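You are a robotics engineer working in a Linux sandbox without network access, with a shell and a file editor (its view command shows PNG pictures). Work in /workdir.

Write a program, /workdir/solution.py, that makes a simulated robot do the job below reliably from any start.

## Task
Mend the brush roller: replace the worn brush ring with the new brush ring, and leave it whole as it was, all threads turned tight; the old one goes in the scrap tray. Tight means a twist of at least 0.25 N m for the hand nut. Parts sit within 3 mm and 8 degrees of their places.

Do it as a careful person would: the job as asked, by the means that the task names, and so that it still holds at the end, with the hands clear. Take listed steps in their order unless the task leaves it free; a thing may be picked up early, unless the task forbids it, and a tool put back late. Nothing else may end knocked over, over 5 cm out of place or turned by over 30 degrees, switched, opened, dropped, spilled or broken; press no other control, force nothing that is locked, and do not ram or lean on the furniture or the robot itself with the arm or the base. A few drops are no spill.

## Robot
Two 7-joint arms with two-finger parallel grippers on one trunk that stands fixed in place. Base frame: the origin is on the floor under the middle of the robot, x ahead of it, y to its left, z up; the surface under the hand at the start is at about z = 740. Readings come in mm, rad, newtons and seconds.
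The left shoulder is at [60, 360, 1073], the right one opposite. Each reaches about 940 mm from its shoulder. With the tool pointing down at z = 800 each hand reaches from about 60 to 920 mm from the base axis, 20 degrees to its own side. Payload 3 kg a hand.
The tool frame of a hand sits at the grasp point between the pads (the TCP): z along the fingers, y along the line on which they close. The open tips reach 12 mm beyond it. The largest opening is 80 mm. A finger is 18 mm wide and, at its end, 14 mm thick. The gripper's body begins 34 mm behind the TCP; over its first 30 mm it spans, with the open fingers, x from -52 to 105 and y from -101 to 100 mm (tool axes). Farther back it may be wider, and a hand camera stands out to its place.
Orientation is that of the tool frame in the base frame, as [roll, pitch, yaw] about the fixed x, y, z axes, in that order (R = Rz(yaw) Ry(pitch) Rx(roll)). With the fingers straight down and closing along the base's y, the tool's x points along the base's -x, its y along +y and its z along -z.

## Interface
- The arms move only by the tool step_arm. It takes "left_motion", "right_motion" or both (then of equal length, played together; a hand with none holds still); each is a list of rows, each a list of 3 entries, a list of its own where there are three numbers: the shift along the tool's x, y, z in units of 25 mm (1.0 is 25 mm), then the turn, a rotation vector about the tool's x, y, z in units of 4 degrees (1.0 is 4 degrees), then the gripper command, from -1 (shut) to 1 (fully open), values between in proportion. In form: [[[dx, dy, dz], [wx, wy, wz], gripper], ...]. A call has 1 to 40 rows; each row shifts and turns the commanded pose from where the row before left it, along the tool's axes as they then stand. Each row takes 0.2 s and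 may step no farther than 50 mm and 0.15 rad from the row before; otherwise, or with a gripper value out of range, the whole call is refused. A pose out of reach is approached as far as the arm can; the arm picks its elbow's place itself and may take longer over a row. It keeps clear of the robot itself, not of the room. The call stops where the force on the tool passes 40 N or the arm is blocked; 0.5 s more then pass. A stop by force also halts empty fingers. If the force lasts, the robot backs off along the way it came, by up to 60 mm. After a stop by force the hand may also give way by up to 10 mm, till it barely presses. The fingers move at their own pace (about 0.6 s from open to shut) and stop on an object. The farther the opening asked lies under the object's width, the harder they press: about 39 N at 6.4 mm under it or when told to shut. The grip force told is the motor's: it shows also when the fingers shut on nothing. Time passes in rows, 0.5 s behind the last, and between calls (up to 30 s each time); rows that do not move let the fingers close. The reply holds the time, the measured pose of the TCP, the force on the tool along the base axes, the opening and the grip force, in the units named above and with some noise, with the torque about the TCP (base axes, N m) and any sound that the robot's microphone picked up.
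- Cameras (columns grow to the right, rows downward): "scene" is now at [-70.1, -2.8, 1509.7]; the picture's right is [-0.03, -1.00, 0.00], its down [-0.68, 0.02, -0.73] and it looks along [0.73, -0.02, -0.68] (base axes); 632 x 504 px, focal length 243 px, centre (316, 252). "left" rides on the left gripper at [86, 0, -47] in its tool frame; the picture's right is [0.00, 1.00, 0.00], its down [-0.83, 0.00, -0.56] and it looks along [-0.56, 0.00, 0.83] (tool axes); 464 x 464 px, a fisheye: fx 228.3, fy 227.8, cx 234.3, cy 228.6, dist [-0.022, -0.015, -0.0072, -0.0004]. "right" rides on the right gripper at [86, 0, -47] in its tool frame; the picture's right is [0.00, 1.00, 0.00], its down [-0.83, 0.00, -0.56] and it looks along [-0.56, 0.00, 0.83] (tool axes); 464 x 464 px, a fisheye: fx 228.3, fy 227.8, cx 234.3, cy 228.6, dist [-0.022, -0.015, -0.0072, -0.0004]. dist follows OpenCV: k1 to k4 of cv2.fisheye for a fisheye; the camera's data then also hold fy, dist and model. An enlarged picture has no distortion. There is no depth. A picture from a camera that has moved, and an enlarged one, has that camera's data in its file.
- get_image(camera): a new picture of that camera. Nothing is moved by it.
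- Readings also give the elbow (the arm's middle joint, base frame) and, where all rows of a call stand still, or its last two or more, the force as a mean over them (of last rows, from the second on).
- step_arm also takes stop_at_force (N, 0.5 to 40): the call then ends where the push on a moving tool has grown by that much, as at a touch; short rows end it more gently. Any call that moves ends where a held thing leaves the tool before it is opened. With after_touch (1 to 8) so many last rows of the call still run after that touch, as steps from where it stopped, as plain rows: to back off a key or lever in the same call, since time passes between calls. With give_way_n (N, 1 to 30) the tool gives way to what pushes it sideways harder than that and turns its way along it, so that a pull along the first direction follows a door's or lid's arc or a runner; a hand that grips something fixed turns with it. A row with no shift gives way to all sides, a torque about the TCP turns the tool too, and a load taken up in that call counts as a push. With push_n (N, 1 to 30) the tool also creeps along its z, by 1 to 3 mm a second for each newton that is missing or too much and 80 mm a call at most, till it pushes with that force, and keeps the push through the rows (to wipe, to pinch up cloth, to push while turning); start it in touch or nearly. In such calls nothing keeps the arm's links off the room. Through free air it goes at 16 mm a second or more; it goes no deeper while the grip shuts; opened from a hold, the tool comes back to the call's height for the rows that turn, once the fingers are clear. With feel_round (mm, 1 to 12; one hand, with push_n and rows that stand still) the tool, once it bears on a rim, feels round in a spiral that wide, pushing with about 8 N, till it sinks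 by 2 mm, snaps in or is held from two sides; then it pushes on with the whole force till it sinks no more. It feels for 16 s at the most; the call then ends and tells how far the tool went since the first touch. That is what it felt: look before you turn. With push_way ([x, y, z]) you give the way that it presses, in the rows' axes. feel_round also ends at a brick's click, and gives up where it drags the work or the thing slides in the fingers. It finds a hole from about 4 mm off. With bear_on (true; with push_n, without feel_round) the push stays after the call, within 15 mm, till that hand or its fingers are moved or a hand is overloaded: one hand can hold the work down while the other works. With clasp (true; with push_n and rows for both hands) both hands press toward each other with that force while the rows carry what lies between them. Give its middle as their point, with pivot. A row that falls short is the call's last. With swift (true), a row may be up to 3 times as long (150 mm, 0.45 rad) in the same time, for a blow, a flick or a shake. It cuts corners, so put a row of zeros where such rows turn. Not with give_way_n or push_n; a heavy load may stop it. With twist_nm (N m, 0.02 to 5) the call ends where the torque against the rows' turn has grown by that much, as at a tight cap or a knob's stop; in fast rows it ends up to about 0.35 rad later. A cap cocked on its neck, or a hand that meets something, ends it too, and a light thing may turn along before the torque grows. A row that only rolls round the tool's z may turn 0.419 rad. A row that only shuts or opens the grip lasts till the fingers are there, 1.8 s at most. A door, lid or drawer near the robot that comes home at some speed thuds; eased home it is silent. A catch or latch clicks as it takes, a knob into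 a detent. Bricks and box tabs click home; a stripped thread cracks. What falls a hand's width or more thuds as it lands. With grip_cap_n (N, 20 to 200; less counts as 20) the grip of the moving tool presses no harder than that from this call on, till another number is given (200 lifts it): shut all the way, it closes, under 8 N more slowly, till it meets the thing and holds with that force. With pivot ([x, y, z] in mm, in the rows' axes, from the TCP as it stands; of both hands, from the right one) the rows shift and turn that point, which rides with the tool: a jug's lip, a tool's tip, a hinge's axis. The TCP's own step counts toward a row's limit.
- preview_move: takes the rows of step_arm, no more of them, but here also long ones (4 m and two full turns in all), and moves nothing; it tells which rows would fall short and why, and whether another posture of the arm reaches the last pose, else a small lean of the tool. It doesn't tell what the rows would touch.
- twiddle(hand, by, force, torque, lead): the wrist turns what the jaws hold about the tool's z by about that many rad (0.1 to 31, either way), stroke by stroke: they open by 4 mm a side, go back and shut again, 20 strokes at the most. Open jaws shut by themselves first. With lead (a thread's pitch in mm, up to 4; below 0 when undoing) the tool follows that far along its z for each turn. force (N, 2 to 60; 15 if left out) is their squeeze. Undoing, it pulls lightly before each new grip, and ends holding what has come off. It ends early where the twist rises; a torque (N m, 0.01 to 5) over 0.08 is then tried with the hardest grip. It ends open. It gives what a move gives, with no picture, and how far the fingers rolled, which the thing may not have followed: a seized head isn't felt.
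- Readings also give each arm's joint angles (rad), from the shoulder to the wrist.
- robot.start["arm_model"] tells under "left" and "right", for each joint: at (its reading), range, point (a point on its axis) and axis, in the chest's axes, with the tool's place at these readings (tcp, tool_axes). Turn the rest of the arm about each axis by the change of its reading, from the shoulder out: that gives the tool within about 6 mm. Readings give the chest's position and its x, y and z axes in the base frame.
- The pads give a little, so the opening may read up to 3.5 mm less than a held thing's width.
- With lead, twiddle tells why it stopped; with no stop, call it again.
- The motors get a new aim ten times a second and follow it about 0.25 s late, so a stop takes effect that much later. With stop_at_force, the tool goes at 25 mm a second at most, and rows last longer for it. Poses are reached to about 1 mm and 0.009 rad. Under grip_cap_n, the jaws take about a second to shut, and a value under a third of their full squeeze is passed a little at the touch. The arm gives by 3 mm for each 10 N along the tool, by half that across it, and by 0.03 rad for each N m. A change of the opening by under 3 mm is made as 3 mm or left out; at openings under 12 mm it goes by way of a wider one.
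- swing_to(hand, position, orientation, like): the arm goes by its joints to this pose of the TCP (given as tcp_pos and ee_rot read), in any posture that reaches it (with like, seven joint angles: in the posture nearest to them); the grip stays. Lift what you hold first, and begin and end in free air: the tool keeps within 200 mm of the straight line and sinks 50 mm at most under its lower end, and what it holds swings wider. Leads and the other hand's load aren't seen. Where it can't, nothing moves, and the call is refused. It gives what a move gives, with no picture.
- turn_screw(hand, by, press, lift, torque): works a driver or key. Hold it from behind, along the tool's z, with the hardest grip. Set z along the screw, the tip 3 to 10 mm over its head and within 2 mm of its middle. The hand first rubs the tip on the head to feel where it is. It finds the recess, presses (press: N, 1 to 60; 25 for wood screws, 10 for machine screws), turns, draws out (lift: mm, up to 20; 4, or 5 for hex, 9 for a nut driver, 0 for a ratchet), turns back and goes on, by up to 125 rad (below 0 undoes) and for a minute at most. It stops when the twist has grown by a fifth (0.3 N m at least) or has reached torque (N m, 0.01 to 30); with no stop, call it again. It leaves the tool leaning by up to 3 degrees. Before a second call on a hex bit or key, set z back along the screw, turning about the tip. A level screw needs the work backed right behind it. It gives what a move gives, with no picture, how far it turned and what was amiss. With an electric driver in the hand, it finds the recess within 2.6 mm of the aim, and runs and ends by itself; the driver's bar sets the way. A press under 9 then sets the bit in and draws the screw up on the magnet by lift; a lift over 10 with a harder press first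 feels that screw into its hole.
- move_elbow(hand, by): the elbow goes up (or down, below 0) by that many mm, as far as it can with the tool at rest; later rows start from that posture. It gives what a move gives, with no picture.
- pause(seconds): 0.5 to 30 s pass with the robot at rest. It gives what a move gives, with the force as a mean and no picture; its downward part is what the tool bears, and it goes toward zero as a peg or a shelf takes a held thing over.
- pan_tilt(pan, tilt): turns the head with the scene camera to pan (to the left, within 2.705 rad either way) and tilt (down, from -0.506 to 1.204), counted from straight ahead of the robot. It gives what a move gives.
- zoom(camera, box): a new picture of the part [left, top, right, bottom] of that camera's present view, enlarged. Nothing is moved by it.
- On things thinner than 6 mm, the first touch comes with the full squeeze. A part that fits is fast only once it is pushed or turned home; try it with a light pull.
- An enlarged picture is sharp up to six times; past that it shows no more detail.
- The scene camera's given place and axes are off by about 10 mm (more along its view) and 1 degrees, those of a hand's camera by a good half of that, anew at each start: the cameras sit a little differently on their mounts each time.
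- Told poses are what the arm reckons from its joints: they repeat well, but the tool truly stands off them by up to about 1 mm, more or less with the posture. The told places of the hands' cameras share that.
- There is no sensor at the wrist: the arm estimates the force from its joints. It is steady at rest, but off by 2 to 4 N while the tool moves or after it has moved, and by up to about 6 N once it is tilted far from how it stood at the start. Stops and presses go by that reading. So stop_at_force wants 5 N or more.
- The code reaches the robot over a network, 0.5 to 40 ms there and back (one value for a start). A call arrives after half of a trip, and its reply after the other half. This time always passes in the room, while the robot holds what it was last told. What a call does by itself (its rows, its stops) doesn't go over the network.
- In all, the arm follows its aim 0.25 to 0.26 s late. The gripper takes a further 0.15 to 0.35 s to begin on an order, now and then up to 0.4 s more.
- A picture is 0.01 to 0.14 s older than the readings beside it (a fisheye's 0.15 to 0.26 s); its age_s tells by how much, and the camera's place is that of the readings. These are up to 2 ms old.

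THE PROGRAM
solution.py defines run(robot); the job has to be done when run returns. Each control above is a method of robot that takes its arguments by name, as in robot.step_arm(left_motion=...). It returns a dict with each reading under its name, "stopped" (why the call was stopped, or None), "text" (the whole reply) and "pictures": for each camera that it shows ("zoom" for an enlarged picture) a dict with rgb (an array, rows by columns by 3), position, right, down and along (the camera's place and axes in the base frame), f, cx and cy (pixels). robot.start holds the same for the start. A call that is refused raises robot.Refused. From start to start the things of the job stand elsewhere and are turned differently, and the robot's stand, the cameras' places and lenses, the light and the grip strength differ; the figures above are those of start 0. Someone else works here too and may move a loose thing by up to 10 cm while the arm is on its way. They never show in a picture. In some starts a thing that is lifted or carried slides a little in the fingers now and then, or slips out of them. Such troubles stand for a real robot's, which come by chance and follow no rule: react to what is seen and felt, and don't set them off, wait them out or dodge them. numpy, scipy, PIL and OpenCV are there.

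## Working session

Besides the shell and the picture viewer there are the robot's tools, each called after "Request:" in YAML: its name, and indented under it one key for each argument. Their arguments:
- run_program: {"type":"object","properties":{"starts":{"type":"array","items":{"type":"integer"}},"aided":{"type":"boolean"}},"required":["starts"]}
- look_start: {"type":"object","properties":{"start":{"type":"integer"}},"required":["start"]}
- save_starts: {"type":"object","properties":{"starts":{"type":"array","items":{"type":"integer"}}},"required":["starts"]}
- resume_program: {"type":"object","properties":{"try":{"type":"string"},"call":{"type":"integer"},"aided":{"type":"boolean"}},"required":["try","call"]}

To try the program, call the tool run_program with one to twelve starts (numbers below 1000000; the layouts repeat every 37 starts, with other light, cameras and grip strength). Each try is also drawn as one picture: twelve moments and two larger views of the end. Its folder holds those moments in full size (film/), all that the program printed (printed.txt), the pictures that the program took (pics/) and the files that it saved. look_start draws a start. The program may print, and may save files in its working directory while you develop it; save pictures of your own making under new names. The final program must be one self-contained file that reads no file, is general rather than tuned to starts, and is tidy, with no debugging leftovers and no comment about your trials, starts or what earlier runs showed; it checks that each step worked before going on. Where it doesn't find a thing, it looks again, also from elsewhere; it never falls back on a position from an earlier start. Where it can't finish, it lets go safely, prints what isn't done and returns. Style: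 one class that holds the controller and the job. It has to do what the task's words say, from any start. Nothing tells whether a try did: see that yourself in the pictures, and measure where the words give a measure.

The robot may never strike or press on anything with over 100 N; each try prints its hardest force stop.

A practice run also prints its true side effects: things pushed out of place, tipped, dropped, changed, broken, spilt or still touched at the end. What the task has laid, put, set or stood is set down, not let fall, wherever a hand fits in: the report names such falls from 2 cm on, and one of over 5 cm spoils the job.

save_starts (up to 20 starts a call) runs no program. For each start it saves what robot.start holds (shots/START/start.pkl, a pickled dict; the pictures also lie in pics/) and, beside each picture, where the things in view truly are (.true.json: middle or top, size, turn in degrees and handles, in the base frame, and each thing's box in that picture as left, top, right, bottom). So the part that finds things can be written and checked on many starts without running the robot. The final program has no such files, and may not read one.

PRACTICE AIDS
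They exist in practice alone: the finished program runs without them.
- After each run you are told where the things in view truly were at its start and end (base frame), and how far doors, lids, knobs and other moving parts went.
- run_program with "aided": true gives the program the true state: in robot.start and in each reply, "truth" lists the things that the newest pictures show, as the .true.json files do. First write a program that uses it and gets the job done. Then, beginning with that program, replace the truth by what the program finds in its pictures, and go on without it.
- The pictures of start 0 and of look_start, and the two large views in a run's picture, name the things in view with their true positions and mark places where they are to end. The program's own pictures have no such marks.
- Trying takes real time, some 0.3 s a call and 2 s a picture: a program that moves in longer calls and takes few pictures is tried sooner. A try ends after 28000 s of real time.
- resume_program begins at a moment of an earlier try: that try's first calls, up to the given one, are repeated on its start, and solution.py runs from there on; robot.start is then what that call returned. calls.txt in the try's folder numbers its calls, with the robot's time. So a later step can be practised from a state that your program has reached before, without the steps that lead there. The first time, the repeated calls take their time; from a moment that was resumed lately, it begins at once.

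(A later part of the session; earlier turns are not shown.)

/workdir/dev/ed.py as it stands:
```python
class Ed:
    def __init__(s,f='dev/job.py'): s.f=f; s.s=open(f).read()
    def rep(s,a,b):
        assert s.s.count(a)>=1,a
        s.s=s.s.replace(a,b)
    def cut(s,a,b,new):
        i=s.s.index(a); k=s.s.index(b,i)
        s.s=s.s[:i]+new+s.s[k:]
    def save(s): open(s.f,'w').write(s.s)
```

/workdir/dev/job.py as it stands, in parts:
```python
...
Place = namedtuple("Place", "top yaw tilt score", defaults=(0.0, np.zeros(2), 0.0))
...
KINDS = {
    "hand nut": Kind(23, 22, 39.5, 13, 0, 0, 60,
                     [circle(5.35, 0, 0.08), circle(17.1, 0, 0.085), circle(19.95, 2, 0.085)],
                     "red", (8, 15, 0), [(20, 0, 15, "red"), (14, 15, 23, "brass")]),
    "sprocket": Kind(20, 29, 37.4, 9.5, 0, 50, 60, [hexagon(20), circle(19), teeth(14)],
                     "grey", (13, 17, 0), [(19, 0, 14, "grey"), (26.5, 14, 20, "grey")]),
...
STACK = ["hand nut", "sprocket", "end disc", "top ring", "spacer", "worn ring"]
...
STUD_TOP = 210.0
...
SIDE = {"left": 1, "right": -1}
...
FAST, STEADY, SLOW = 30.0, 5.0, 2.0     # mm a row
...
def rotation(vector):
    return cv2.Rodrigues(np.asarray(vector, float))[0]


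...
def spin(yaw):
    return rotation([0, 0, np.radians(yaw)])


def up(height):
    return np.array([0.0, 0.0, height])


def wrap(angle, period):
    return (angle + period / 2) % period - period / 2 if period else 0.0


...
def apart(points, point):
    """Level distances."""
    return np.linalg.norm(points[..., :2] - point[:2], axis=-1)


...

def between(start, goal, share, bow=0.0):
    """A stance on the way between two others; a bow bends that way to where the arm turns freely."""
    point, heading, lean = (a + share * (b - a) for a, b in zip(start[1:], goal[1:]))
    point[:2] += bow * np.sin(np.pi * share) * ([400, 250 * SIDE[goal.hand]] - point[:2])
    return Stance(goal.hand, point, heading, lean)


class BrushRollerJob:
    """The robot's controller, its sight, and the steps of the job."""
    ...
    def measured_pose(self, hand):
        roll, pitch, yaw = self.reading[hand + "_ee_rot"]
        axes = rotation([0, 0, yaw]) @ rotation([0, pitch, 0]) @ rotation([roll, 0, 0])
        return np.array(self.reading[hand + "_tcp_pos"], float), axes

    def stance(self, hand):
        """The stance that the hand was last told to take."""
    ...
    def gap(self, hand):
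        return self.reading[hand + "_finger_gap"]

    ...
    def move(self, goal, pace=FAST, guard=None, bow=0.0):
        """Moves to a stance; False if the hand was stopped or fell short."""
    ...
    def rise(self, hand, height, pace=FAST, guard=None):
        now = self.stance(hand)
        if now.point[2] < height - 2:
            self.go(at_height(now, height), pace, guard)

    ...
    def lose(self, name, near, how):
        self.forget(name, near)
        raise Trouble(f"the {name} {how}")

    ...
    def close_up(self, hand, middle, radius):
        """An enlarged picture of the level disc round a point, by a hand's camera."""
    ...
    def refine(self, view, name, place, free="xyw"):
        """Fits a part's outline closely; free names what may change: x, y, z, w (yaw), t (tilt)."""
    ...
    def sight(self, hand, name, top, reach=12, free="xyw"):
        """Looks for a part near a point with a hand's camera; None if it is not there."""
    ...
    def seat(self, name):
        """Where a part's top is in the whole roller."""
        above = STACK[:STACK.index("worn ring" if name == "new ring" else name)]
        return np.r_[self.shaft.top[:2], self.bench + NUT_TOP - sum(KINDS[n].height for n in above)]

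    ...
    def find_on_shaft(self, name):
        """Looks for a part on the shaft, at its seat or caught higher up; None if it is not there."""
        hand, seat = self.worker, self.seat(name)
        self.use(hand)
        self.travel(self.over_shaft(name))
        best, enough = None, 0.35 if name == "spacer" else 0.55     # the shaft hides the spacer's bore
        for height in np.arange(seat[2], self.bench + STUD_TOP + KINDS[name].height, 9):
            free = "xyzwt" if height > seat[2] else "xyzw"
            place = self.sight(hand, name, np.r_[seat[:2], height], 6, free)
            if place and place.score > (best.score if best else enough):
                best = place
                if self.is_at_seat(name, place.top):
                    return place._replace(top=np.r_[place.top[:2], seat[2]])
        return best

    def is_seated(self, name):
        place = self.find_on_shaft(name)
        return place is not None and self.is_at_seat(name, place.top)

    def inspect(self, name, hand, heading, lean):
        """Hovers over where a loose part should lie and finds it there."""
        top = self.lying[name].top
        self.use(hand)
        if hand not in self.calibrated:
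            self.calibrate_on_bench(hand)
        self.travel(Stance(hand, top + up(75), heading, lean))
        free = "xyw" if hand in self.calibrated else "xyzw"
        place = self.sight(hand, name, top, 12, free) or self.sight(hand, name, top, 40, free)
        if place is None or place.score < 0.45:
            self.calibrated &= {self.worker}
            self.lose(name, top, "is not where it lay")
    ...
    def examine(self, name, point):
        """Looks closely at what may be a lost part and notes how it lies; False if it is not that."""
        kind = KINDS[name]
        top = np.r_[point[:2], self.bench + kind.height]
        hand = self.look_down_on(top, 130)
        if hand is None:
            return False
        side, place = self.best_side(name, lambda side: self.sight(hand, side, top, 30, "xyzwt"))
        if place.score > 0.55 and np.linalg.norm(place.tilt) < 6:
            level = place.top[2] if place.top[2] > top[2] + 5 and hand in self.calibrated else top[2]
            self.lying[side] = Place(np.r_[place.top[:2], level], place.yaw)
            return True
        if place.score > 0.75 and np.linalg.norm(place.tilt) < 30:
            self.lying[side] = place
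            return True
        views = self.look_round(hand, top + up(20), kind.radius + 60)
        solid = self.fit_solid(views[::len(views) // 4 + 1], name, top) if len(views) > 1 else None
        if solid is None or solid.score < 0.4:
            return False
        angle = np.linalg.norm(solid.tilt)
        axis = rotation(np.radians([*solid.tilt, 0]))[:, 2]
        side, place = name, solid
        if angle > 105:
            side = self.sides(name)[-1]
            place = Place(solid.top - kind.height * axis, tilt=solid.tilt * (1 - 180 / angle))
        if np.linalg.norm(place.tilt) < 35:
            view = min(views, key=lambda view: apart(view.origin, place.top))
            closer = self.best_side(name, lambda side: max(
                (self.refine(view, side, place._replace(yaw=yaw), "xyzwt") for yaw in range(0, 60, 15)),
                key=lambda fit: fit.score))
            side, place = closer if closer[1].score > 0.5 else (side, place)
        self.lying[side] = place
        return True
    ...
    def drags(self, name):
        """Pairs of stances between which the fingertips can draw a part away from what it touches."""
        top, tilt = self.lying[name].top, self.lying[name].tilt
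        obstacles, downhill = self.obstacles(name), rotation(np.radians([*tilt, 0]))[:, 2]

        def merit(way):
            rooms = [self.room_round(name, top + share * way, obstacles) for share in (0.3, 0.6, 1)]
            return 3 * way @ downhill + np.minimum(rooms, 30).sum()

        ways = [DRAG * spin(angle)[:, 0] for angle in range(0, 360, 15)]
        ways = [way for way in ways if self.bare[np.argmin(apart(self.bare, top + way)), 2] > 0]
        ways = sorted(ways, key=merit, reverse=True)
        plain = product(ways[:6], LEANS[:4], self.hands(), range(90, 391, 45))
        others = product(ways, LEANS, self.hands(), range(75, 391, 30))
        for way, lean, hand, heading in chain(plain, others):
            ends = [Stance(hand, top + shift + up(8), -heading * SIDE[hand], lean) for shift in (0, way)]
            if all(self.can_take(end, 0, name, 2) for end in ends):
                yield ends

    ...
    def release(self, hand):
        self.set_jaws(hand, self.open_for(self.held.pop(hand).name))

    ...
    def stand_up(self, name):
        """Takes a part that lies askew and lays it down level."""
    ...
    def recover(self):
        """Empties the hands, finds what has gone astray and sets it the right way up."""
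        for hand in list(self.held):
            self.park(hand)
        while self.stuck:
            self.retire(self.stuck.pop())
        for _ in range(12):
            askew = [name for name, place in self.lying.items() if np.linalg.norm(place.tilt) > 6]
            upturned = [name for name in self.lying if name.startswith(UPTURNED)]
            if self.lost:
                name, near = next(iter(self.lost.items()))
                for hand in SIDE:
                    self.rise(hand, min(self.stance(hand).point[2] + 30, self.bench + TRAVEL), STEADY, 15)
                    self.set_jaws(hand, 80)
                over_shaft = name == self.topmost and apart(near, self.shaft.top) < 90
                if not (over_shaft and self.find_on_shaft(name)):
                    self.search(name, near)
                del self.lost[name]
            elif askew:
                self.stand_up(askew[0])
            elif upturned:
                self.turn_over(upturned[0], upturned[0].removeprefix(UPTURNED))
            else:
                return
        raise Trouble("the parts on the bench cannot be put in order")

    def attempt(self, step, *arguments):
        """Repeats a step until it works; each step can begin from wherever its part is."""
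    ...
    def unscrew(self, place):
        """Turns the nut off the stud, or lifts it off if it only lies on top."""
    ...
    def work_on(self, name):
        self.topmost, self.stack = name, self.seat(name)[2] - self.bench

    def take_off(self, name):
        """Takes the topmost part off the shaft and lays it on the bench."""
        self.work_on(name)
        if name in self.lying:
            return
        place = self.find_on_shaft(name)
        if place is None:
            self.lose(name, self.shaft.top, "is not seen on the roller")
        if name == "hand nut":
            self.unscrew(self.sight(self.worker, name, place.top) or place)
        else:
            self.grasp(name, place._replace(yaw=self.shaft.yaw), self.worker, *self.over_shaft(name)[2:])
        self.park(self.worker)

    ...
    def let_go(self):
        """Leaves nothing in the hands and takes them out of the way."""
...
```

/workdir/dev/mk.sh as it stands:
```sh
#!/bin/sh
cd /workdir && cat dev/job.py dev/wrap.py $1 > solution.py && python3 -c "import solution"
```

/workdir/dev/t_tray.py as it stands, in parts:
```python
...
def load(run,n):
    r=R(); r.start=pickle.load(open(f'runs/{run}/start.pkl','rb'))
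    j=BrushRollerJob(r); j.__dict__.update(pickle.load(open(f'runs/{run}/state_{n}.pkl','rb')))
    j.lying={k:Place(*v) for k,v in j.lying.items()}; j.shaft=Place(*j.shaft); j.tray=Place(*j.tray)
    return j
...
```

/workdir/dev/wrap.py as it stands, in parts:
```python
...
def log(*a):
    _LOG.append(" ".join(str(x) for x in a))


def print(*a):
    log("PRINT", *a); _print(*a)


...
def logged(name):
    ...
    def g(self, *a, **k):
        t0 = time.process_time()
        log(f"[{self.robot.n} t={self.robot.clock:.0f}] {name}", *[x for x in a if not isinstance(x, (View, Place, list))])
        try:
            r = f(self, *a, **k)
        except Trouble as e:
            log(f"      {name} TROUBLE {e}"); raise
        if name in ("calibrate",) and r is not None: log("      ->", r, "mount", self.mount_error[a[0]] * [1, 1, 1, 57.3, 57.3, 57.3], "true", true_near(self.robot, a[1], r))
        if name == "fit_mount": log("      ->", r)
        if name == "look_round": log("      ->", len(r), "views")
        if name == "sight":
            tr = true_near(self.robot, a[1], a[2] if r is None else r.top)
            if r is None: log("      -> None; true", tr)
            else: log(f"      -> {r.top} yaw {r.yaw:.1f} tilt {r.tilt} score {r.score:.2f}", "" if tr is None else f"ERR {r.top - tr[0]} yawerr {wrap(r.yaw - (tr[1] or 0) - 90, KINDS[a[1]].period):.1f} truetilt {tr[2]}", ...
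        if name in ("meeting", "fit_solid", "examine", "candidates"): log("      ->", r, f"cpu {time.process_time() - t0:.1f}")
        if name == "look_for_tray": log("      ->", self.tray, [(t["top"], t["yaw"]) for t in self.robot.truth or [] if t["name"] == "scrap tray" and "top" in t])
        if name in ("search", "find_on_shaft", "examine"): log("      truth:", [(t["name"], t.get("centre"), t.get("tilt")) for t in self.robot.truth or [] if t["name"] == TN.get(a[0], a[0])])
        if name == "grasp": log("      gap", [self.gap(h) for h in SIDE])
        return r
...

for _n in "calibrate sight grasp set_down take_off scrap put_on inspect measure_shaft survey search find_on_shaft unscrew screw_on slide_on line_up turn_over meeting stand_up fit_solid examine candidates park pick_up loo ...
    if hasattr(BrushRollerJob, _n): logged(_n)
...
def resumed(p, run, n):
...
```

Request:
run_program:
  starts: [5004]
  aided: true

```text
start 5004: the program ran to its end; ended at 718 s after 274 calls; force stops 0; side effects: none; picture: runs/076_start5004/film.png
truly, at the start (base frame, mm): brush ring middle [647.0, 40.0, 790.0], turned -90.0 degrees; brush ring middle [717.0, 256.0, 756.0], turned 38.0 degrees; brush ring middle [647.0, 40.0, 878.0], turned -90.0 degrees; end disc middle [647.0, 40.0, 902.0], turned -90.0 degrees; sprocket middle [647.0, 40.0, 920.0], turned -90.0 degrees; hand nut middle [647.0, 40.0, 941.0], turned -90.0 degrees; worn brush ring middle [647.0, 40.0, 834.0], turned -90.0 degrees; scrap tray top [676.0, -153.0, 744.0], turned -93.0 degrees
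truly, at the end (base frame, mm): brush ring middle [647.0, 40.0, 790.0], turned -90.0 degrees; brush ring middle [647.0, 40.0, 834.0], turned 31.0 degrees; spacer middle [489.0, -137.0, 746.0], turned -92.0 degrees; brush ring middle [527.0, 202.0, 756.0], turned -86.0 degrees; end disc middle [407.0, -39.0, 748.0], turned -90.0 degrees; sprocket middle [448.0, 119.0, 750.0], turned -90.0 degrees; hand nut middle [467.0, 40.0, 751.0], turned -104.0 degrees; worn brush ring middle [679.0, -152.0, 760.0], turned -90.0 degrees; scrap tray top [676.0, -153.0, 744.0], turned -93.0 degrees; scrap tray middle [676.0, -153.0, 757.0], turned -93.0 degrees
trying again: the spacer slipped out of the fingers
.run()
          ~~~~~~~~~~~~~~~~~~~~~^^
  File "solution.py", line 1498, in run
    self.attempt(*steps[0][1:])
    ~~~~~~~~~~~~^^^^^^^^^^^^^^^
  File "solution.py", line 1634, in attempt
    return _attempt(self, step, *a, **k)
  File "solution.py", line 1278, in attempt
    self.recover()
    ~~~~~~~~~~~~^^
  File "solution.py", line 1263, in recover
    self.search(name, near)
    ~~~~~~~~~~~^^^^^^^^^^^^
  File "solution.py", line 1674, in _stop
    raise KeyboardInterrupt
KeyboardInterrupt

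END 274 calls, clock 718.2 cpu 25
```

```bash
cd /workdir && tail -32 runs/076_start5004/log.txt | cut -c1-260
```

```text
[261 t=698] sight left spacer [ 487.7 -140.   752. ] 12 xyw
      -> [ 487.6 -139.9  752. ] yaw 0.0 tilt [0. 0.] score 0.92 ERR [-0.4 -0.9 -0. ] yawerr 0.0 truetilt 0 cpu 0.1 share 1.00
[262 t=698] grasp spacer left -90.0 50
      gap [49.0, 63.4]
[269 t=710] slide_on spacer
[269 t=710] line_up spacer
   SLIP at [486.8, -136.3, 911.8] [400.8, -520.4, 1144.3] 39.1 63.4
   [270 t=711] step_arm stopped: stopped in row 7 (left hand): the held thing left the tool; the commanded pose is now the measured one
   [270] heard: thud
      line_up TROUBLE the spacer slipped out of the fingers
      slide_on TROUBLE the spacer slipped out of the fingers
      put_on TROUBLE the spacer slipped out of the fingers
PRINT trying again: the spacer slipped out of the fingers
SEARCH would begin [{'name': 'brush ring', 'centre': [647.0, 40.0, 790.0], 'size': [94.0, 94.0, 32.0], 'yaw': -90.0, 'tilt': 0, 'foot_top_z': [774.0, 806.0]}, {'name': 'spacer', 'centre': [646.0, 40.0, 812.0], 'size': [50.0, 50.0, 12.0], 'yaw': -90.0, 'tilt': 
PRINT .run()
          ~~~~~~~~~~~~~~~~~~~~~^^
  File "solution.py", line 1498, in run
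    self.attempt(*steps[0][1:])
    ~~~~~~~~~~~~^^^^^^^^^^^^^^^
  File "solution.py", line 1634, in attempt
    return _attempt(self, step, *a, **k)
  File "solution.py", line 1278, in attempt
    self.recover()
    ~~~~~~~~~~~~^^
  File "solution.py", line 1263, in recover
    self.search(name, near)
    ~~~~~~~~~~~^^^^^^^^^^^^
  File "solution.py", line 1674, in _stop
    raise KeyboardInterrupt
KeyboardInterrupt

PRINT END 274 calls, clock 718.2 cpu 25
```

```bash
cd /workdir && grep STATE runs/076_start5004/log.txt | head -4; cat > dev/t_cock.py <<'EOF'
import sys, json, time; sys.path.insert(0,'dev')
from t_tray import *
from PIL import Image
np.set_printoptions(precision=1)
def pic(run,n):
    d=json.load(open(f"runs/{run}/pics/{n:03d}_zoom.json")); d={k:(np.array(v) if isinstance(v,list) else v) for k,v in d.items()}
    d["rgb"]=np.array(Image.open(f"runs/{run}/pics/{n:03d}_zoom.png").convert("RGB")); return d
if __name__=="__main__":
    n=int(sys.argv[1])
    j=load("076_start5004",n)
    view=j.view("left",pic("075_start5004",103))
    name="end disc"
    t0=time.time()
    for h in (925,935,945):
      for ang in (15,30):
        row=[]
        for d in range(0,360,45):
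            tilt=ang*spin(d)[:2,1]
            axis=rotation(np.radians([*tilt,0]))[:,2]
            top=np.r_[j.shaft.top[:2]+axis[:2]*KINDS[name].height*0.7,h]
            p=j.refine(view,name,Place(top,0.,tilt),"xyzwt")
            row.append(p)
        b=max(row,key=lambda p:p.score)
        print(h,ang,[round(p.score,2) for p in row],b)
    print(time.time()-t0)
EOF
python3 dev/t_cock.py $(grep STATE runs/076_start5004/log.txt | sed -n 3p | cut -d' ' -f2)
```

```text
STATE 29 take_off ('hand nut',)
STATE 49 take_off ('sprocket',)
STATE 69 take_off ('end disc',)
STATE 89 take_off ('top ring',)
925 15 [np.float64(0.33), np.float64(0.79), np.float64(0.22), np.float64(0.25), np.float64(0.25), np.float64(0.26), np.float64(0.23), np.float64(0.5)] Place(top=array([653.1,  39.1, 931.4]), yaw=0.0, tilt=array([-0.6, 22.9]), score=np.float64(0.7933094868398474))
925 30 [np.float64(0.79), np.float64(0.79), np.float64(0.25), np.float64(0.24), np.float64(0.23), np.float64(0.18), np.float64(0.2), np.float64(0.79)] Place(top=array([653.1,  39.1, 931.4]), yaw=0.0, tilt=array([-0.6, 23. ]), score=np.float64(0.7924465793827573))
935 15 [np.float64(0.5), np.float64(0.79), np.float64(0.21), np.float64(0.23), np.float64(0.23), np.float64(0.22), np.float64(0.25), np.float64(0.5)] Place(top=array([653.1,  39.1, 931.3]), yaw=0.0, tilt=array([-0.5, 22.9]), score=np.float64(0.7922003425012342))
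935 30 [np.float64(0.79), np.float64(0.79), np.float64(0.21), np.float64(0.18), np.float64(0.13), np.float64(0.27), np.float64(0.21), np.float64(0.79)] Place(top=array([653.1,  39.1, 931.2]), yaw=0.0, tilt=array([-0.6, 22.9]), score=np.float64(0.7897548655244262))
945 15 [np.float64(0.79), np.float64(0.5), np.float64(0.25), np.float64(0.21), np.float64(0.25), np.float64(0.27), np.float64(0.78), np.float64(0.39)] Place(top=array([653.1,  39.1, 931.5]), yaw=0.0, tilt=array([-0.6, 22.9]), score=np.float64(0.792560486250829))
945 30 [np.float64(0.79), np.float64(0.51), np.float64(0.14), np.float64(0.21), np.float64(0.23), np.float64(0.27), np.float64(0.14), np.float64(0.5)] Place(top=array([653. ,  39.2, 931.5]), yaw=0.0, tilt=array([-0.7, 22.9]), score=np.float64(0.7916984612373601))
7.898379325866699
```

```bash
cd /workdir && python3 - <<'EOF'
import sys
sys.path.insert(0,'dev')
from ed import Ed
e=Ed()
e.rep('''                    return place._replace(top=np.r_[place.top[:2], seat[2]])
        return best
''','''                    return place._replace(top=np.r_[place.top[:2], seat[2]])
        return best if best and not is_askew(best) and best.score > 0.7 else self.find_cocked(name, best)

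    def find_cocked(self, name, best):
        """Looks for a part that hangs askew on the shaft's tip, if that fits better than a level one."""
        kind = KINDS[name]
        view = self.close_up(self.worker, self.shaft.top - up(30 - kind.height), kind.radius + 18)
        for depth, angle, toward, yaw in product((33, 23), (12, 28), range(0, 360, 45),
                                                 range(0, kind.period or 1, 20)):
            guess = Place(self.shaft.top - up(depth), yaw, angle * spin(toward)[:2, 1])
            guess = guess._replace(top=guess.top + kind.height * axis_of(guess))
            place = self.refine(view, name, guess, "xyzwt")
            on_tip = (apart(place.top, self.shaft.top) < 15
                      and -45 < place.top[2] - kind.height - self.shaft.top[2] < 5)
            if on_tip and is_askew(place) and place.score > (best.score if best else 0.5):
                best = place
        return best
''')
e.rep('''def between(start, goal, share, bow=0.0):''','''def axis_of(place):
    return rotation(np.radians([*place.tilt, 0]))[:, 2]


def is_askew(place):
    return np.linalg.norm(place.tilt) > 6


def between(start, goal, share, bow=0.0):''')
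e.rep('''        if place.score > 0.55 and np.linalg.norm(place.tilt) < 6:''','''        if place.score > 0.55 and not is_askew(place):''')
e.rep('''        axis = rotation(np.radians([*solid.tilt, 0]))[:, 2]
        side, place = name, solid''','''        side, place = name, solid''')
e.rep('''Place(solid.top - kind.height * axis, tilt''','''Place(solid.top - kind.height * axis_of(solid), tilt''')
e.rep('''        top, tilt = self.lying[name].top, self.lying[name].tilt
        obstacles, downhill = self.obstacles(name), rotation(np.radians([*tilt, 0]))[:, 2]
''','''        top, downhill, obstacles = self.lying[name].top, axis_of(self.lying[name]), self.obstacles(name)
''')
e.rep('''if np.linalg.norm(place.tilt) > 6]
            upturned''','''if is_askew(place)]
            upturned''')
e.rep('''        ways = [way for way in ways if self.bare[np.argmin(apart(self.bare, top + way)), 2] > 0]
''','''        ways = [way for way in ways if self.bare[np.argmin(apart(self.bare, top + way)), 2] > 0
                and apart(top, self.shaft.top) > 20]
''')
e.rep('''        if name == "hand nut":
            self.unscrew(self.sight(self.worker, name, place.top) or place)
        else:''','''        if is_askew(place):
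            self.lying[name] = place
            return self.stand_up(name)
        if name == "hand nut":
            self.unscrew(self.sight(self.worker, name, place.top) or place)
        else:''')
e.save()
w=Ed('dev/wrap.py')
w.rep('''find_on_shaft unscrew''','''find_on_shaft find_cocked unscrew''')
w.rep('''("meeting", "fit_solid",''','''("meeting", "find_cocked", "fit_solid",''')
w.save()
EOF
cat > dev/x5004.py <<'EOF'


def experiment(p):
    now = p.start
    j = resumed(p, "076_start5004", 69)
    j.reading = now
    j.aim = {h: j.measured_pose(h) for h in SIDE}
    for h in SIDE: j.opening[h] = j.gap(h)
    j.work_on("end disc")
    j.lost["end disc"] = j.stance("left").point
    j.attempt(j.take_off, "end disc")
    j.attempt(j.take_off, "top ring")
    j.let_go()
EOF
awk 'length>106' dev/job.py; sh dev/mk.sh dev/x5004.py
```

```text
(no output)
```

Request:
resume_program:
  try: "runs/075_start5004"
  call: 84
  aided: true

```text
start 5004: the program ran to its end; ended at 469 s after 75 calls; force stops 0; side effects: none; picture: runs/077_start5004/film.png
truly, at the start (base frame, mm): brush ring middle [647.0, 40.0, 790.0], turned -90.0 degrees; brush ring middle [717.0, 256.0, 756.0], turned 38.0 degrees; brush ring middle [647.0, 40.0, 878.0], turned -90.0 degrees; end disc middle [647.0, 40.0, 902.0], turned -90.0 degrees; sprocket middle [647.0, 40.0, 920.0], turned -90.0 degrees; hand nut middle [647.0, 40.0, 941.0], turned -90.0 degrees; worn brush ring middle [647.0, 40.0, 834.0], turned -90.0 degrees; scrap tray top [676.0, -153.0, 744.0], turned -93.0 degrees
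truly, at the end (base frame, mm): brush ring middle [647.0, 40.0, 790.0], turned -90.0 degrees; spacer middle [647.0, 40.0, 812.0], turned -90.0 degrees; brush ring middle [717.0, 256.0, 756.0], turned 38.0 degrees; spacer middle [647.0, 40.0, 856.0], turned -90.0 degrees; brush ring middle [529.0, 201.0, 756.0], turned -90.0 degrees; end disc middle [408.0, -39.0, 748.0], turned -92.0 degrees; sprocket middle [447.0, 120.0, 750.0], turned -90.0 degrees; hand nut middle [468.0, 40.0, 751.0], turned -105.0 degrees; worn brush ring middle [647.0, 40.0, 834.0], turned -90.0 degrees; scrap tray top [676.0, -153.0, 744.0], turned -93.0 degrees; air elbow middle [571.0, 532.0, 764.0], turned -90.0 degrees; air elbow middle [571.0, 580.0, 764.0], turned -90.0 degrees; soft finger middle [666.0, 508.0, 797.0], turned -90.0 degrees; soft finger middle [666.0, 566.0, 797.0], turned -90.0 degrees; screw and elbow holder middle [577.0, 600.0, 748.0], turned -90.0 degrees; soft finger middle [666.0, 624.0, 797.0], turned -90.0 degrees
trying again: the top ring slipped out of the fingers
END 144 calls, clock 469.2 cpu 15
```

```bash
cd /workdir && grep -v "sight left end disc\|-> None" runs/077_start5004/log.txt | cut -c1-240 | head -60
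```

```text
STATE 69 take_off ('end disc',)
[71 t=351] find_on_shaft end disc
      -> [653.2  39.8 926. ] yaw 0.0 tilt [ 1.7 16.5] score 0.52 ERR [ 3.2 -0.2 -7. ] yawerr 0.0 truetilt 23 cpu 0.2 share 0.88
      -> [652.9  39.4 931.2] yaw 0.0 tilt [-0.7 22.7] score 0.79 ERR [ 2.9 -0.6 -1.8] yawerr 0.0 truetilt 23 cpu 0.2 share 0.86
      -> [651.1  38.7 936.8] yaw 0.0 tilt [3.  7.2] score 0.48 ERR [ 1.1 -1.3  3.8] yawerr 0.0 truetilt 23 cpu 0.2 share 0.87
      -> [651.1  38.7 936.8] yaw 0.0 tilt [2.9 7.5] score 0.48 ERR [ 1.1 -1.3  3.8] yawerr 0.0 truetilt 23 cpu 0.2 share 0.88
      -> [650.8  38.9 937.8] yaw 0.0 tilt [-6.3 -0.7] score 0.40 ERR [ 0.8 -1.1  4.8] yawerr 0.0 truetilt 23 cpu 0.2 share 0.87
[79 t=352] find_cocked end disc
      -> Place(top=array([652.9,  39.4, 931.2]), yaw=0.0, tilt=array([-0.7, 22.7]), score=np.float64(0.7936978408390326)) cpu 4.6
      truth: [('end disc', [650.0, 40.0, 925.0], 23)]
[80 t=352] take_off end disc
[80 t=352] find_on_shaft end disc
      -> [652.9  39.1 931.5] yaw 0.0 tilt [-0.6 22.7] score 0.79 ERR [ 2.9 -0.9 -1.5] yawerr 0.0 truetilt 23 cpu 0.3 share 0.86
      -> [653.2  39.7 926.5] yaw 0.0 tilt [ 1.3 16.5] score 0.52 ERR [ 3.2 -0.3 -6.5] yawerr 0.0 truetilt 23 cpu 0.2 share 0.88
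      -> [651.1  38.5 936.8] yaw 0.0 tilt [2.9 7.8] score 0.48 ERR [ 1.1 -1.5  3.8] yawerr 0.0 truetilt 23 cpu 0.2 share 0.88
      -> [651.1  38.5 936.9] yaw 0.0 tilt [3.  7.7] score 0.48 ERR [ 1.1 -1.5  3.9] yawerr 0.0 truetilt 23 cpu 0.2 share 0.87
      -> [651.1  38.5 936.9] yaw 0.0 tilt [2.9 7.7] score 0.48 ERR [ 1.1 -1.5  3.9] yawerr 0.0 truetilt 23 cpu 0.2 share 0.88
[88 t=359] find_cocked end disc
      -> Place(top=array([652.9,  39.1, 931.5]), yaw=0.0, tilt=array([-0.6, 22.7]), score=np.float64(0.7891866386797144)) cpu 4.6
      truth: [('end disc', [650.0, 40.0, 925.0], 23)]
[89 t=359] stand_up end disc
[89 t=359] grasp end disc left -178.5043445995268 2.747511538923604 22.747511538923604
      gap [37.4, 79.9]
[95 t=380] park left
[96 t=383] set_down [407.4 -40.  756. ] left -180.0 -20.0
   [101 t=394] step_arm stopped: stopped in row 7 (left hand): the force on the tool changed by as much as was asked; the commanded pose now lies on the row's line, as far along as the tool got
[103 t=398] inspect end disc left -180.0 -20.0
      -> [407.2 -39.9 756. ] yaw 0.0 tilt [0. 0.] score 0.82 ERR [-0.8 -0.9 -0. ] yawerr 0.0 truetilt 0 cpu 0.2 share 1.00
STATE 105 take_off ('top ring',)
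[105 t=399] take_off top ring
[105 t=399] find_on_shaft top ring
[107 t=407] sight left top ring [647.4  38.9 894. ] 6 xyzw
      -> [647.7  39.1 893.9] yaw 4.6 tilt [0. 0.] score 0.82 ERR [ 0.7 -0.9 -0.1] yawerr 4.6 truetilt 0 cpu 0.4 share 1.00
      truth: [('brush ring', [647.0, 40.0, 790.0], 0), ('brush ring', [717.0, 256.0, 756.0], 0), ('brush ring', [647.0, 40.0, 878.0], 0)]
[108 t=407] grasp top ring left -90.0 55
      gap [41.3, 79.9]
[114 t=417] park left
   SLIP at [647.7, 42.2, 924.3] [400.0, -520.1, 1144.1] 31.2 79.9
   [115 t=419] step_arm stopped: stopped in row 6 (left hand): the held thing left the tool; the commanded pose is now the measured one
      park TROUBLE the top ring slipped out of the fingers
      take_off TROUBLE the top ring slipped out of the fingers
PRINT trying again: the top ring slipped out of the fingers
[118 t=424] find_on_shaft top ring
[120 t=426] sight left top ring [647.4  38.9 894. ] 6 xyzw
      -> [647.1  39.3 894.7] yaw -0.2 tilt [0. 0.] score 0.85 ERR [ 0.1 -0.7  0.7] yawerr -0.2 truetilt 0 cpu 0.4 share 1.00
      truth: [('brush ring', [647.0, 40.0, 790.0], 0), ('brush ring', [717.0, 256.0, 756.0], 0), ('brush ring', [647.0, 40.0, 878.0], 0)]
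[121 t=426] take_off top ring
[121 t=426] find_on_shaft top ring
[122 t=428] sight left top ring [647.4  38.9 894. ] 6 xyzw
      -> [647.1  39.3 894.7] yaw -0.4 tilt [0. 0.] score 0.85 ERR [ 0.1 -0.7  0.7] yawerr -0.4 truetilt 0 cpu 0.4 share 1.00
      truth: [('brush ring', [647.0, 40.0, 790.0], 0), ('brush ring', [717.0, 256.0, 756.0], 0), ('brush ring', [647.0, 40.0, 878.0], 0)]
[123 t=428] grasp top ring left -90.0 55
      gap [41.3, 79.9]
[129 t=438] park left
[130 t=442] set_down [527.4 200.  772. ] left -90.0 55.0
   [135 t=452] step_arm stopped: stopped in row 9 (left hand): the force on the tool changed by as much as was asked; the commanded pose now lies on the row's line, as far along as the tool got
[137 t=456] inspect top ring left -90.0 55.0
[140 t=460] sight left top ring [527.4 200.  772. ] 12 xyw
      -> [528.6 199.8 772. ] yaw -0.0 tilt [0. 0.] score 1.09 ERR [-0.4 -1.2 -0. ] yawerr -0.0 truetilt 0 cpu 0.4 share 1.00
PRINT END 144 calls, clock 469.2 cpu 15
```

```bash
cd /workdir && cat > dev/xcock.py <<'EOF'


_park = BrushRollerJob.park
_done = set()


def park(self, hand):
    name = self.held[hand].name
    if name not in _done and name != "hand nut" and apart(self.stance(hand).point, self.shaft.top) < 15:
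        _done.add(name)
        rng = np.random.default_rng(int(self.robot.clock * 100))
        kind = KINDS[name]
        self.rise(hand, self.bench + STUD_TOP + kind.height - rng.uniform(6, 14), STEADY, 20)
        s = self.stance(hand)
        shift = rng.uniform(2.5, 5) * spin(rng.uniform(0, 360))[:, 0]
        goal = s._replace(point=s.point + shift, lean=s.lean + rng.choice([-1, 0, 1]) * (8 if kind.height > 25 else 15), heading=s.heading + rng.uniform(-15, 15))
        self.move(goal, SLOW, 8)
        log("INJECT", name, shift, goal.lean - s.lean, goal.heading - s.heading)
        self.release(hand)
        self.lose(name, self.stance(hand).point, "slipped (injected)")
    return _park(self, hand)


BrushRollerJob.park = park


def experiment(p):
    j = BrushRollerJob(p)
    j.attempt(j.get_bearings)
    for n in STACK: j.attempt(j.take_off, n)
    j.let_go()
EOF
sh dev/mk.sh dev/xcock.py
```

```text
(no output)
```

Request:
run_program:
  starts: [131,132,133,134,135,136]
  aided: true

```text
start 131: the program ran to its end; ended at 619 s after 250 calls; force stops 0; side effects: none; picture: runs/078_start131/film.png
truly, at the start (base frame, mm): brush ring middle [797.0, 90.0, 790.0], turned -90.0 degrees; brush ring middle [820.0, 215.0, 756.0], turned 124.0 degrees; brush ring middle [797.0, 90.0, 878.0], turned -90.0 degrees; end disc middle [797.0, 90.0, 902.0], turned -90.0 degrees; sprocket middle [797.0, 90.0, 920.0], turned -90.0 degrees; hand nut middle [797.0, 90.0, 941.0], turned -90.0 degrees; worn brush ring middle [797.0, 90.0, 834.0], turned -90.0 degrees; scrap tray top [775.0, -215.0, 744.0], turned -84.0 degrees
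truly, at the end (base frame, mm): brush ring middle [797.0, 90.0, 790.0], turned -90.0 degrees; spacer middle [797.0, 90.0, 812.0], turned -90.0 degrees; brush ring middle [820.0, 215.0, 756.0], turned 124.0 degrees; spacer middle [574.0, -120.0, 746.0], turned -158.0 degrees; brush ring middle [637.0, 279.0, 756.0], turned -90.0 degrees; end disc middle [557.0, 19.0, 748.0], turned -74.0 degrees; sprocket middle [598.0, 180.0, 750.0], turned -90.0 degrees; hand nut middle [617.0, 100.0, 751.0], turned -88.0 degrees; worn brush ring middle [576.0, -241.0, 756.0], turned -90.0 degrees; scrap tray top [775.0, -215.0, 744.0], turned -84.0 degrees
trying again: the sprocket slipped (injected)
trying again: the end disc slipped (injected)
trying again: the top ring slipped (injected)
trying again: the spacer slipped (injected)
trying again: the worn ring slipped (injected)
END 250 calls, clock 619.0 cpu 28

start 132: the program ran to its end; ended at 628 s after 242 calls; force stops 0; side effects: none; picture: runs/078_start132/film.png
truly, at the start (base frame, mm): brush ring middle [647.0, 40.0, 790.0], turned -90.0 degrees; brush ring middle [713.0, 310.0, 756.0], turned -128.0 degrees; brush ring middle [647.0, 40.0, 878.0], turned -90.0 degrees; end disc middle [647.0, 40.0, 902.0], turned -90.0 degrees; sprocket middle [647.0, 40.0, 920.0], turned -90.0 degrees; hand nut middle [647.0, 40.0, 941.0], turned -90.0 degrees; worn brush ring middle [647.0, 40.0, 834.0], turned -90.0 degrees; scrap tray top [765.0, -256.0, 744.0], turned -126.0 degrees
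truly, at the end (base frame, mm): brush ring middle [647.0, 40.0, 790.0], turned -90.0 degrees; spacer middle [647.0, 40.0, 812.0], turned -90.0 degrees; brush ring middle [713.0, 310.0, 756.0], turned -128.0 degrees; spacer middle [387.0, -41.0, 746.0], turned -95.0 degrees; brush ring middle [507.0, 219.0, 756.0], turned -84.0 degrees; end disc middle [492.0, -82.0, 748.0], turned -93.0 degrees; sprocket middle [467.0, 119.0, 750.0], turned -91.0 degrees; hand nut middle [447.0, 39.0, 751.0], turned -105.0 degrees; worn brush ring middle [548.0, -201.0, 756.0], turned -90.0 degrees; scrap tray top [765.0, -256.0, 744.0], turned -126.0 degrees; air elbow middle [571.0, 532.0, 764.0], turned -90.0 degrees; air elbow middle [571.0, 580.0, 764.0], turned -90.0 degrees; soft finger middle [666.0, 508.0, 797.0], turned -90.0 degrees; soft finger middle [666.0, 566.0, 797.0], turned -90.0 degrees; screw and elbow holder middle [577.0, 600.0, 748.0], turned -90.0 degrees; soft finger middle [666.0, 624.0, 797.0], turned -90.0 degrees
trying again: the hand nut slipped out of the fingers
trying again: the sprocket slipped (injected)
trying again: the end disc slipped (injected)
trying again: the end disc slipped out of the fingers
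trying again: the top ring slipped (injected)
trying again: the top ring slipped out of the fingers
trying again: the spacer slipped (injected)
trying again: the worn ring slipped (injected)
END 242 calls, clock 628.0 cpu 23

start 133: the program ran to its end; ended at 609 s after 231 calls; force stops 0; side effects: none; picture: runs/078_start133/film.png
truly, at the start (base frame, mm): brush ring middle [697.0, -10.0, 790.0], turned -90.0 degrees; brush ring middle [670.0, 223.0, 756.0], turned 152.0 degrees; brush ring middle [697.0, -10.0, 878.0], turned -90.0 degrees; end disc middle [697.0, -10.0, 902.0], turned -90.0 degrees; sprocket middle [697.0, -10.0, 920.0], turned -90.0 degrees; hand nut middle [697.0, -10.0, 941.0], turned -90.0 degrees; worn brush ring middle [697.0, -10.0, 834.0], turned -90.0 degrees; scrap tray top [702.0, -335.0, 744.0], turned -117.0 degrees; scrap tray middle [702.0, -335.0, 757.0], turned -117.0 degrees
truly, at the end (base frame, mm): brush ring middle [697.0, -10.0, 790.0], turned -90.0 degrees; spacer middle [697.0, -10.0, 812.0], turned -90.0 degrees; brush ring middle [670.0, 223.0, 756.0], turned 152.0 degrees; spacer middle [458.0, 141.0, 746.0], turned -93.0 degrees; brush ring middle [418.0, -60.0, 756.0], turned -90.0 degrees; end disc middle [516.0, -141.0, 748.0], turned -90.0 degrees; sprocket middle [518.0, 79.0, 750.0], turned -90.0 degrees; hand nut middle [498.0, 0.0, 751.0], turned -105.0 degrees; worn brush ring middle [459.0, -261.0, 756.0], turned -88.0 degrees; scrap tray top [702.0, -335.0, 744.0], turned -117.0 degrees; air elbow middle [621.0, 530.0, 764.0], turned -90.0 degrees; air elbow middle [621.0, 482.0, 764.0], turned -90.0 degrees
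trying again: the sprocket slipped (injected)
trying again: the end disc slipped (injected)
trying again: the top ring slipped (injected)
trying again: the spacer slipped (injected)
trying again: the worn ring slipped (injected)
END 231 calls, clock 608.6 cpu 20

start 134: the program ran to its end; ended at 322 s after 63 calls; force stops 0; side effects: none; picture: runs/078_start134/film.png
truly, at the start (base frame, mm): brush ring middle [597.0, 90.0, 790.0], turned -90.0 degrees; brush ring middle [523.0, 257.0, 756.0], turned 47.0 degrees; brush ring middle [597.0, 90.0, 878.0], turned -90.0 degrees; end disc middle [597.0, 90.0, 902.0], turned -90.0 degrees; sprocket middle [597.0, 90.0, 920.0], turned -90.0 degrees; hand nut middle [597.0, 90.0, 941.0], turned -90.0 degrees; worn brush ring middle [597.0, 90.0, 834.0], turned -90.0 degrees; scrap tray top [723.0, -211.0, 744.0], turned -108.0 degrees; soft finger middle [616.0, 558.0, 797.0], turned -90.0 degrees
truly, at the end (base frame, mm): brush ring middle [597.0, 90.0, 790.0], turned -90.0 degrees; spacer middle [597.0, 90.0, 812.0], turned -90.0 degrees; brush ring middle [523.0, 257.0, 756.0], turned 47.0 degrees; spacer middle [597.0, 90.0, 856.0], turned -90.0 degrees; brush ring middle [597.0, 90.0, 878.0], turned -90.0 degrees; end disc middle [597.0, 90.0, 902.0], turned -90.0 degrees; sprocket middle [597.0, 90.0, 920.0], turned -90.0 degrees; hand nut middle [752.0, 396.0, 751.0], turned 134.0 degrees; worn brush ring middle [597.0, 90.0, 834.0], turned -90.0 degrees; scrap tray top [723.0, -211.0, 744.0], turned -108.0 degrees; air elbow middle [521.0, 582.0, 764.0], turned -90.0 degrees; soft finger middle [616.0, 558.0, 797.0], turned -90.0 degrees; air elbow middle [521.0, 630.0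, 764.0], turned -90.0 degrees; soft finger middle [616.0, 616.0, 797.0], turned -90.0 degrees; electric cross screwdriver middle [716.0, 660.0, 899.0], turned -90.0 degrees; soft finger middle [616.0, 674.0, 797.0], turned -90.0 degrees
trying again: the hand nut slipped out of the fingers
trying again: the upturned hand nut is out of reach
trying again: the upturned hand nut is out of reach
trying again: the upturned hand nut is out of reach
ution.py", line 1142, in drag_clear
    raise Trouble(f"the {name} is out of reach")
          ~~~~~~~^^^^^^^^^^^^^^^^^^^^^^^^^^^^^^^
  File "solution.py", line 1671, in _count
    if _seen[text] > (1 if "nut is not seen in its place" in text else 9 if "slipped" in text else 3): raise KeyboardInterrupt(text)
                                                                                                       ^^^^^^^^^^^^^^^^^^^^^^^^^^^^^
KeyboardInterrupt: the upturned hand nut is out of reach

END 63 calls, clock 322.3 cpu 85

start 135: the program ran to its end; ended at 707 s after 289 calls; force stops 0; side effects: none; picture: runs/078_start135/film.png
truly, at the start (base frame, mm): brush ring middle [697.0, 90.0, 790.0], turned -90.0 degrees; brush ring middle [849.0, 200.0, 756.0], turned 81.0 degrees; brush ring middle [697.0, 90.0, 878.0], turned -90.0 degrees; end disc middle [697.0, 90.0, 902.0], turned -90.0 degrees; sprocket middle [697.0, 90.0, 920.0], turned -90.0 degrees; hand nut middle [697.0, 90.0, 941.0], turned -90.0 degrees; worn brush ring middle [697.0, 90.0, 834.0], turned -90.0 degrees; scrap tray top [685.0, -164.0, 744.0], turned -116.0 degrees; scrap tray middle [685.0, -164.0, 757.0], turned -116.0 degrees
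truly, at the end (base frame, mm): brush ring middle [697.0, 90.0, 790.0], turned -90.0 degrees; spacer middle [697.0, 90.0, 812.0], turned -90.0 degrees; brush ring middle [849.0, 200.0, 756.0], turned 81.0 degrees; spacer middle [457.0, 300.0, 746.0], turned -143.0 degrees; brush ring middle [558.0, 260.0, 756.0], turned -91.0 degrees; end disc middle [478.0, -39.0, 748.0], turned -118.0 degrees; sprocket middle [496.0, 159.0, 750.0], turned 31.0 degrees; hand nut middle [516.0, 80.0, 751.0], turned -88.0 degrees; worn brush ring middle [457.0, -180.0, 756.0], turned -89.0 degrees; scrap tray top [685.0, -164.0, 744.0], turned -116.0 degrees; air elbow middle [621.0, 582.0, 764.0], turned -90.0 degrees
trying again: the sprocket slipped (injected)
trying again: the sprocket slipped out of the fingers
trying again: the end disc slipped (injected)
trying again: the top ring slipped (injected)
trying again: the spacer slipped (injected)
trying again: the worn ring slipped (injected)
END 289 calls, clock 706.5 cpu 79

start 136: the program ran to its end; ended at 607 s after 232 calls; force stops 0; side effects: none; picture: runs/078_start136/film.png
truly, at the start (base frame, mm): brush ring middle [647.0, 90.0, 790.0], turned -90.0 degrees; brush ring middle [743.0, 296.0, 756.0], turned -79.0 degrees; brush ring middle [647.0, 90.0, 878.0], turned -90.0 degrees; end disc middle [647.0, 90.0, 902.0], turned -90.0 degrees; sprocket middle [647.0, 90.0, 920.0], turned -90.0 degrees; hand nut middle [647.0, 90.0, 941.0], turned -90.0 degrees; worn brush ring middle [647.0, 90.0, 834.0], turned -90.0 degrees; scrap tray top [619.0, -213.0, 744.0], turned -88.0 degrees; scrap tray middle [619.0, -213.0, 757.0], turned -88.0 degrees
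truly, at the end (base frame, mm): brush ring middle [647.0, 90.0, 790.0], turned -90.0 degrees; spacer middle [647.0, 90.0, 812.0], turned -90.0 degrees; brush ring middle [743.0, 296.0, 756.0], turned -79.0 degrees; spacer middle [367.0, 159.0, 746.0], turned -90.0 degrees; brush ring middle [507.0, 261.0, 756.0], turned -90.0 degrees; end disc middle [407.0, -41.0, 748.0], turned -90.0 degrees; sprocket middle [466.0, 160.0, 750.0], turned -91.0 degrees; hand nut middle [448.0, 80.0, 751.0], turned -91.0 degrees; worn brush ring middle [408.0, -180.0, 756.0], turned -89.0 degrees; scrap tray top [619.0, -213.0, 744.0], turned -88.0 degrees; air elbow middle [571.0, 582.0, 764.0], turned -90.0 degrees; air elbow middle [571.0, 630.0, 764.0], turned -90.0 degrees; soft finger middle [666.0, 558.0, 797.0], turned -90.0 degrees; soft finger middle [666.0, 616.0, 797.0], turned -90.0 degrees
trying again: the sprocket slipped (injected)
trying again: the end disc slipped (injected)
trying again: the top ring slipped (injected)
trying again: the spacer slipped (injected)
trying again: the worn ring slipped (injected)
END 232 calls, clock 607.1 cpu 20
```

```bash
cd /workdir && for s in 131 132 133 134 135 136; do echo == $s; grep -A2 "INJECT\|\] find_cocked\|\] stand_up\|passed its limit" runs/078_start$s/log.txt | grep "INJECT\|find_cocked\|stand_up\|-> Place\|cpu\|truth\|grasp\|passed its" | grep -v "yawerr" | sed 's/np.float64//g; s/array//g' | cut -c1-190; done
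```

```text
== 131
INJECT sprocket [2.2 2.9 0. ] 0.0 -14.676046806499315
INJECT end disc [-1.8 -3.5  0. ] 0.0 10.52822390925624
INJECT top ring [1.2 3.8 0. ] 0.0 13.339750904233341
INJECT spacer [0.8 4.4 0. ] 15.0 -4.186246846138175
[180 t=494] find_cocked spacer
      -> Place(top=([799.3,  96.3, 926.6]), yaw=0.0, tilt=([-28.2,  10.3]), score=(0.7405561286211011)) cpu 2.9
      truth: [('spacer', [797.0, 90.0, 812.0], 0), ('spacer', [798.0, 93.0, 924.0], 29)]
[194 t=500] find_cocked spacer
      -> Place(top=([799.7,  96.4, 926.4]), yaw=0.0, tilt=([-28. ,  10.2]), score=(0.7175445503372763)) cpu 3.0
      truth: [('spacer', [797.0, 90.0, 812.0], 0), ('spacer', [798.0, 93.0, 924.0], 29)]
[195 t=500] stand_up spacer
[195 t=500] grasp spacer left -109.97296777224517 29.780108019664066 29.780108019664066
INJECT worn ring [ 1.4 -2.7  0. ] -8.0 10.5291830280064
== 132
INJECT sprocket [-3.5 -2.9  0. ] -15.0 9.235219141930898
INJECT end disc [-0.7  2.6  0. ] 15.0 -12.464054609435692
INJECT top ring [1.2 2.3 0. ] -8.0 -9.516038629880626
INJECT spacer [2.9 2.6 0. ] -15.0 14.250349439215938
INJECT worn ring [ 4.2 -0.8  0. ] 8.000000000000007 -3.362995242260183
== 133
INJECT sprocket [-0.  -4.2  0. ] -15.0 12.823950951438533
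INJECT end disc [-3.7  0.4  0. ] -15.0 -6.410309316270499
INJECT top ring [3.5 3.4 0. ] 8.0 -2.2225122571275193
INJECT spacer [4.4 1.2 0. ] 15.0 -12.592938826468398
INJECT worn ring [-2.4 -1.3  0. ] -8.0 4.808794206064604
== 134
[48 t=282] find_cocked hand nut None
      -> None cpu 8.5
      truth: [('hand nut', [752.0, 396.0, 751.0], 180)]
== 135
INJECT sprocket [ 0.1 -3.3  0. ] 15.0 -7.506364944879692
[70 t=313] find_cocked sprocket
      -> Place(top=([702.4,  90.4, 943.3]), yaw=(16.797515392635958), tilt=([-2.2, 12.6]), score=(0.7983020651181629)) cpu 11.8
      truth: [('sprocket', [700.0, 90.0, 932.0], 13)]
[77 t=327] find_cocked sprocket
      -> Place(top=([702.4,  90.4, 943.5]), yaw=(16.793242672870747), tilt=([-2.3, 12.5]), score=(0.7975746927463053)) cpu 10.9
      truth: [('sprocket', [700.0, 90.0, 932.0], 13)]
[78 t=327] stand_up sprocket
[78 t=327] grasp sprocket left -169.82180404913032 12.747680824671493 12.747680824671493
[94 t=364] find_cocked sprocket
      -> Place(top=([695.9,  94.6, 944. ]), yaw=(29.716907778070066), tilt=([-12.2,  -3.6]), score=(0.7789780806225733)) cpu 11.0
      truth: [('sprocket', [696.0, 93.0, 932.0], 13)]
[101 t=378] find_cocked sprocket
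      -> Place(top=([695.9,  94.6, 943.8]), yaw=(29.748963143196114), tilt=([-12.1,  -3.6]), score=(0.7803083651836351)) cpu 10.9
      truth: [('sprocket', [696.0, 93.0, 932.0], 13)]
[102 t=378] stand_up sprocket
[102 t=378] grasp sprocket left -253.45941830074048 -12.58989695063963 -12.58989695063963
INJECT end disc [-1.7  4.   0. ] -15.0 -13.664843841937412
INJECT top ring [-3.6  0.9  0. ] -8.0 10.892292566926784
INJECT spacer [1.4 3.2 0. ] -15.0 3.495491054082791
[218 t=580] find_cocked spacer
      -> Place(top=([700. ,  93.6, 928.7]), yaw=0.0, tilt=([-19.9,  17.8]), score=(0.7195309358511573)) cpu 3.1
      truth: [('spacer', [697.0, 90.0, 812.0], 0), ('spacer', [698.0, 92.0, 923.0], 26)]
[232 t=586] find_cocked spacer
      -> Place(top=([700. ,  93.6, 929. ]), yaw=0.0, tilt=([-20. ,  17.9]), score=(0.7299077946382639)) cpu 3.0
      truth: [('spacer', [697.0, 90.0, 812.0], 0), ('spacer', [698.0, 92.0, 923.0], 26)]
[233 t=586] stand_up spacer
[233 t=586] grasp spacer left -131.77046244197493 26.801489467002426 26.801489467002426
INJECT worn ring [-1.  -3.5  0. ] 8.0 6.71692509140604
== 136
INJECT sprocket [-3.8 -0.9  0. ] 0.0 -3.032522502204017
INJECT end disc [-1.8 -2.4  0. ] -15.0 1.1558135435455767
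INJECT top ring [2.5 1.7 0. ] 0.0 -4.0329134674856135
INJECT spacer [-3.8  2.3  0. ] -15.0 -1.2658977511970448
INJECT worn ring [ 1.2 -2.5  0. ] -8.0 -14.615036680149458
```

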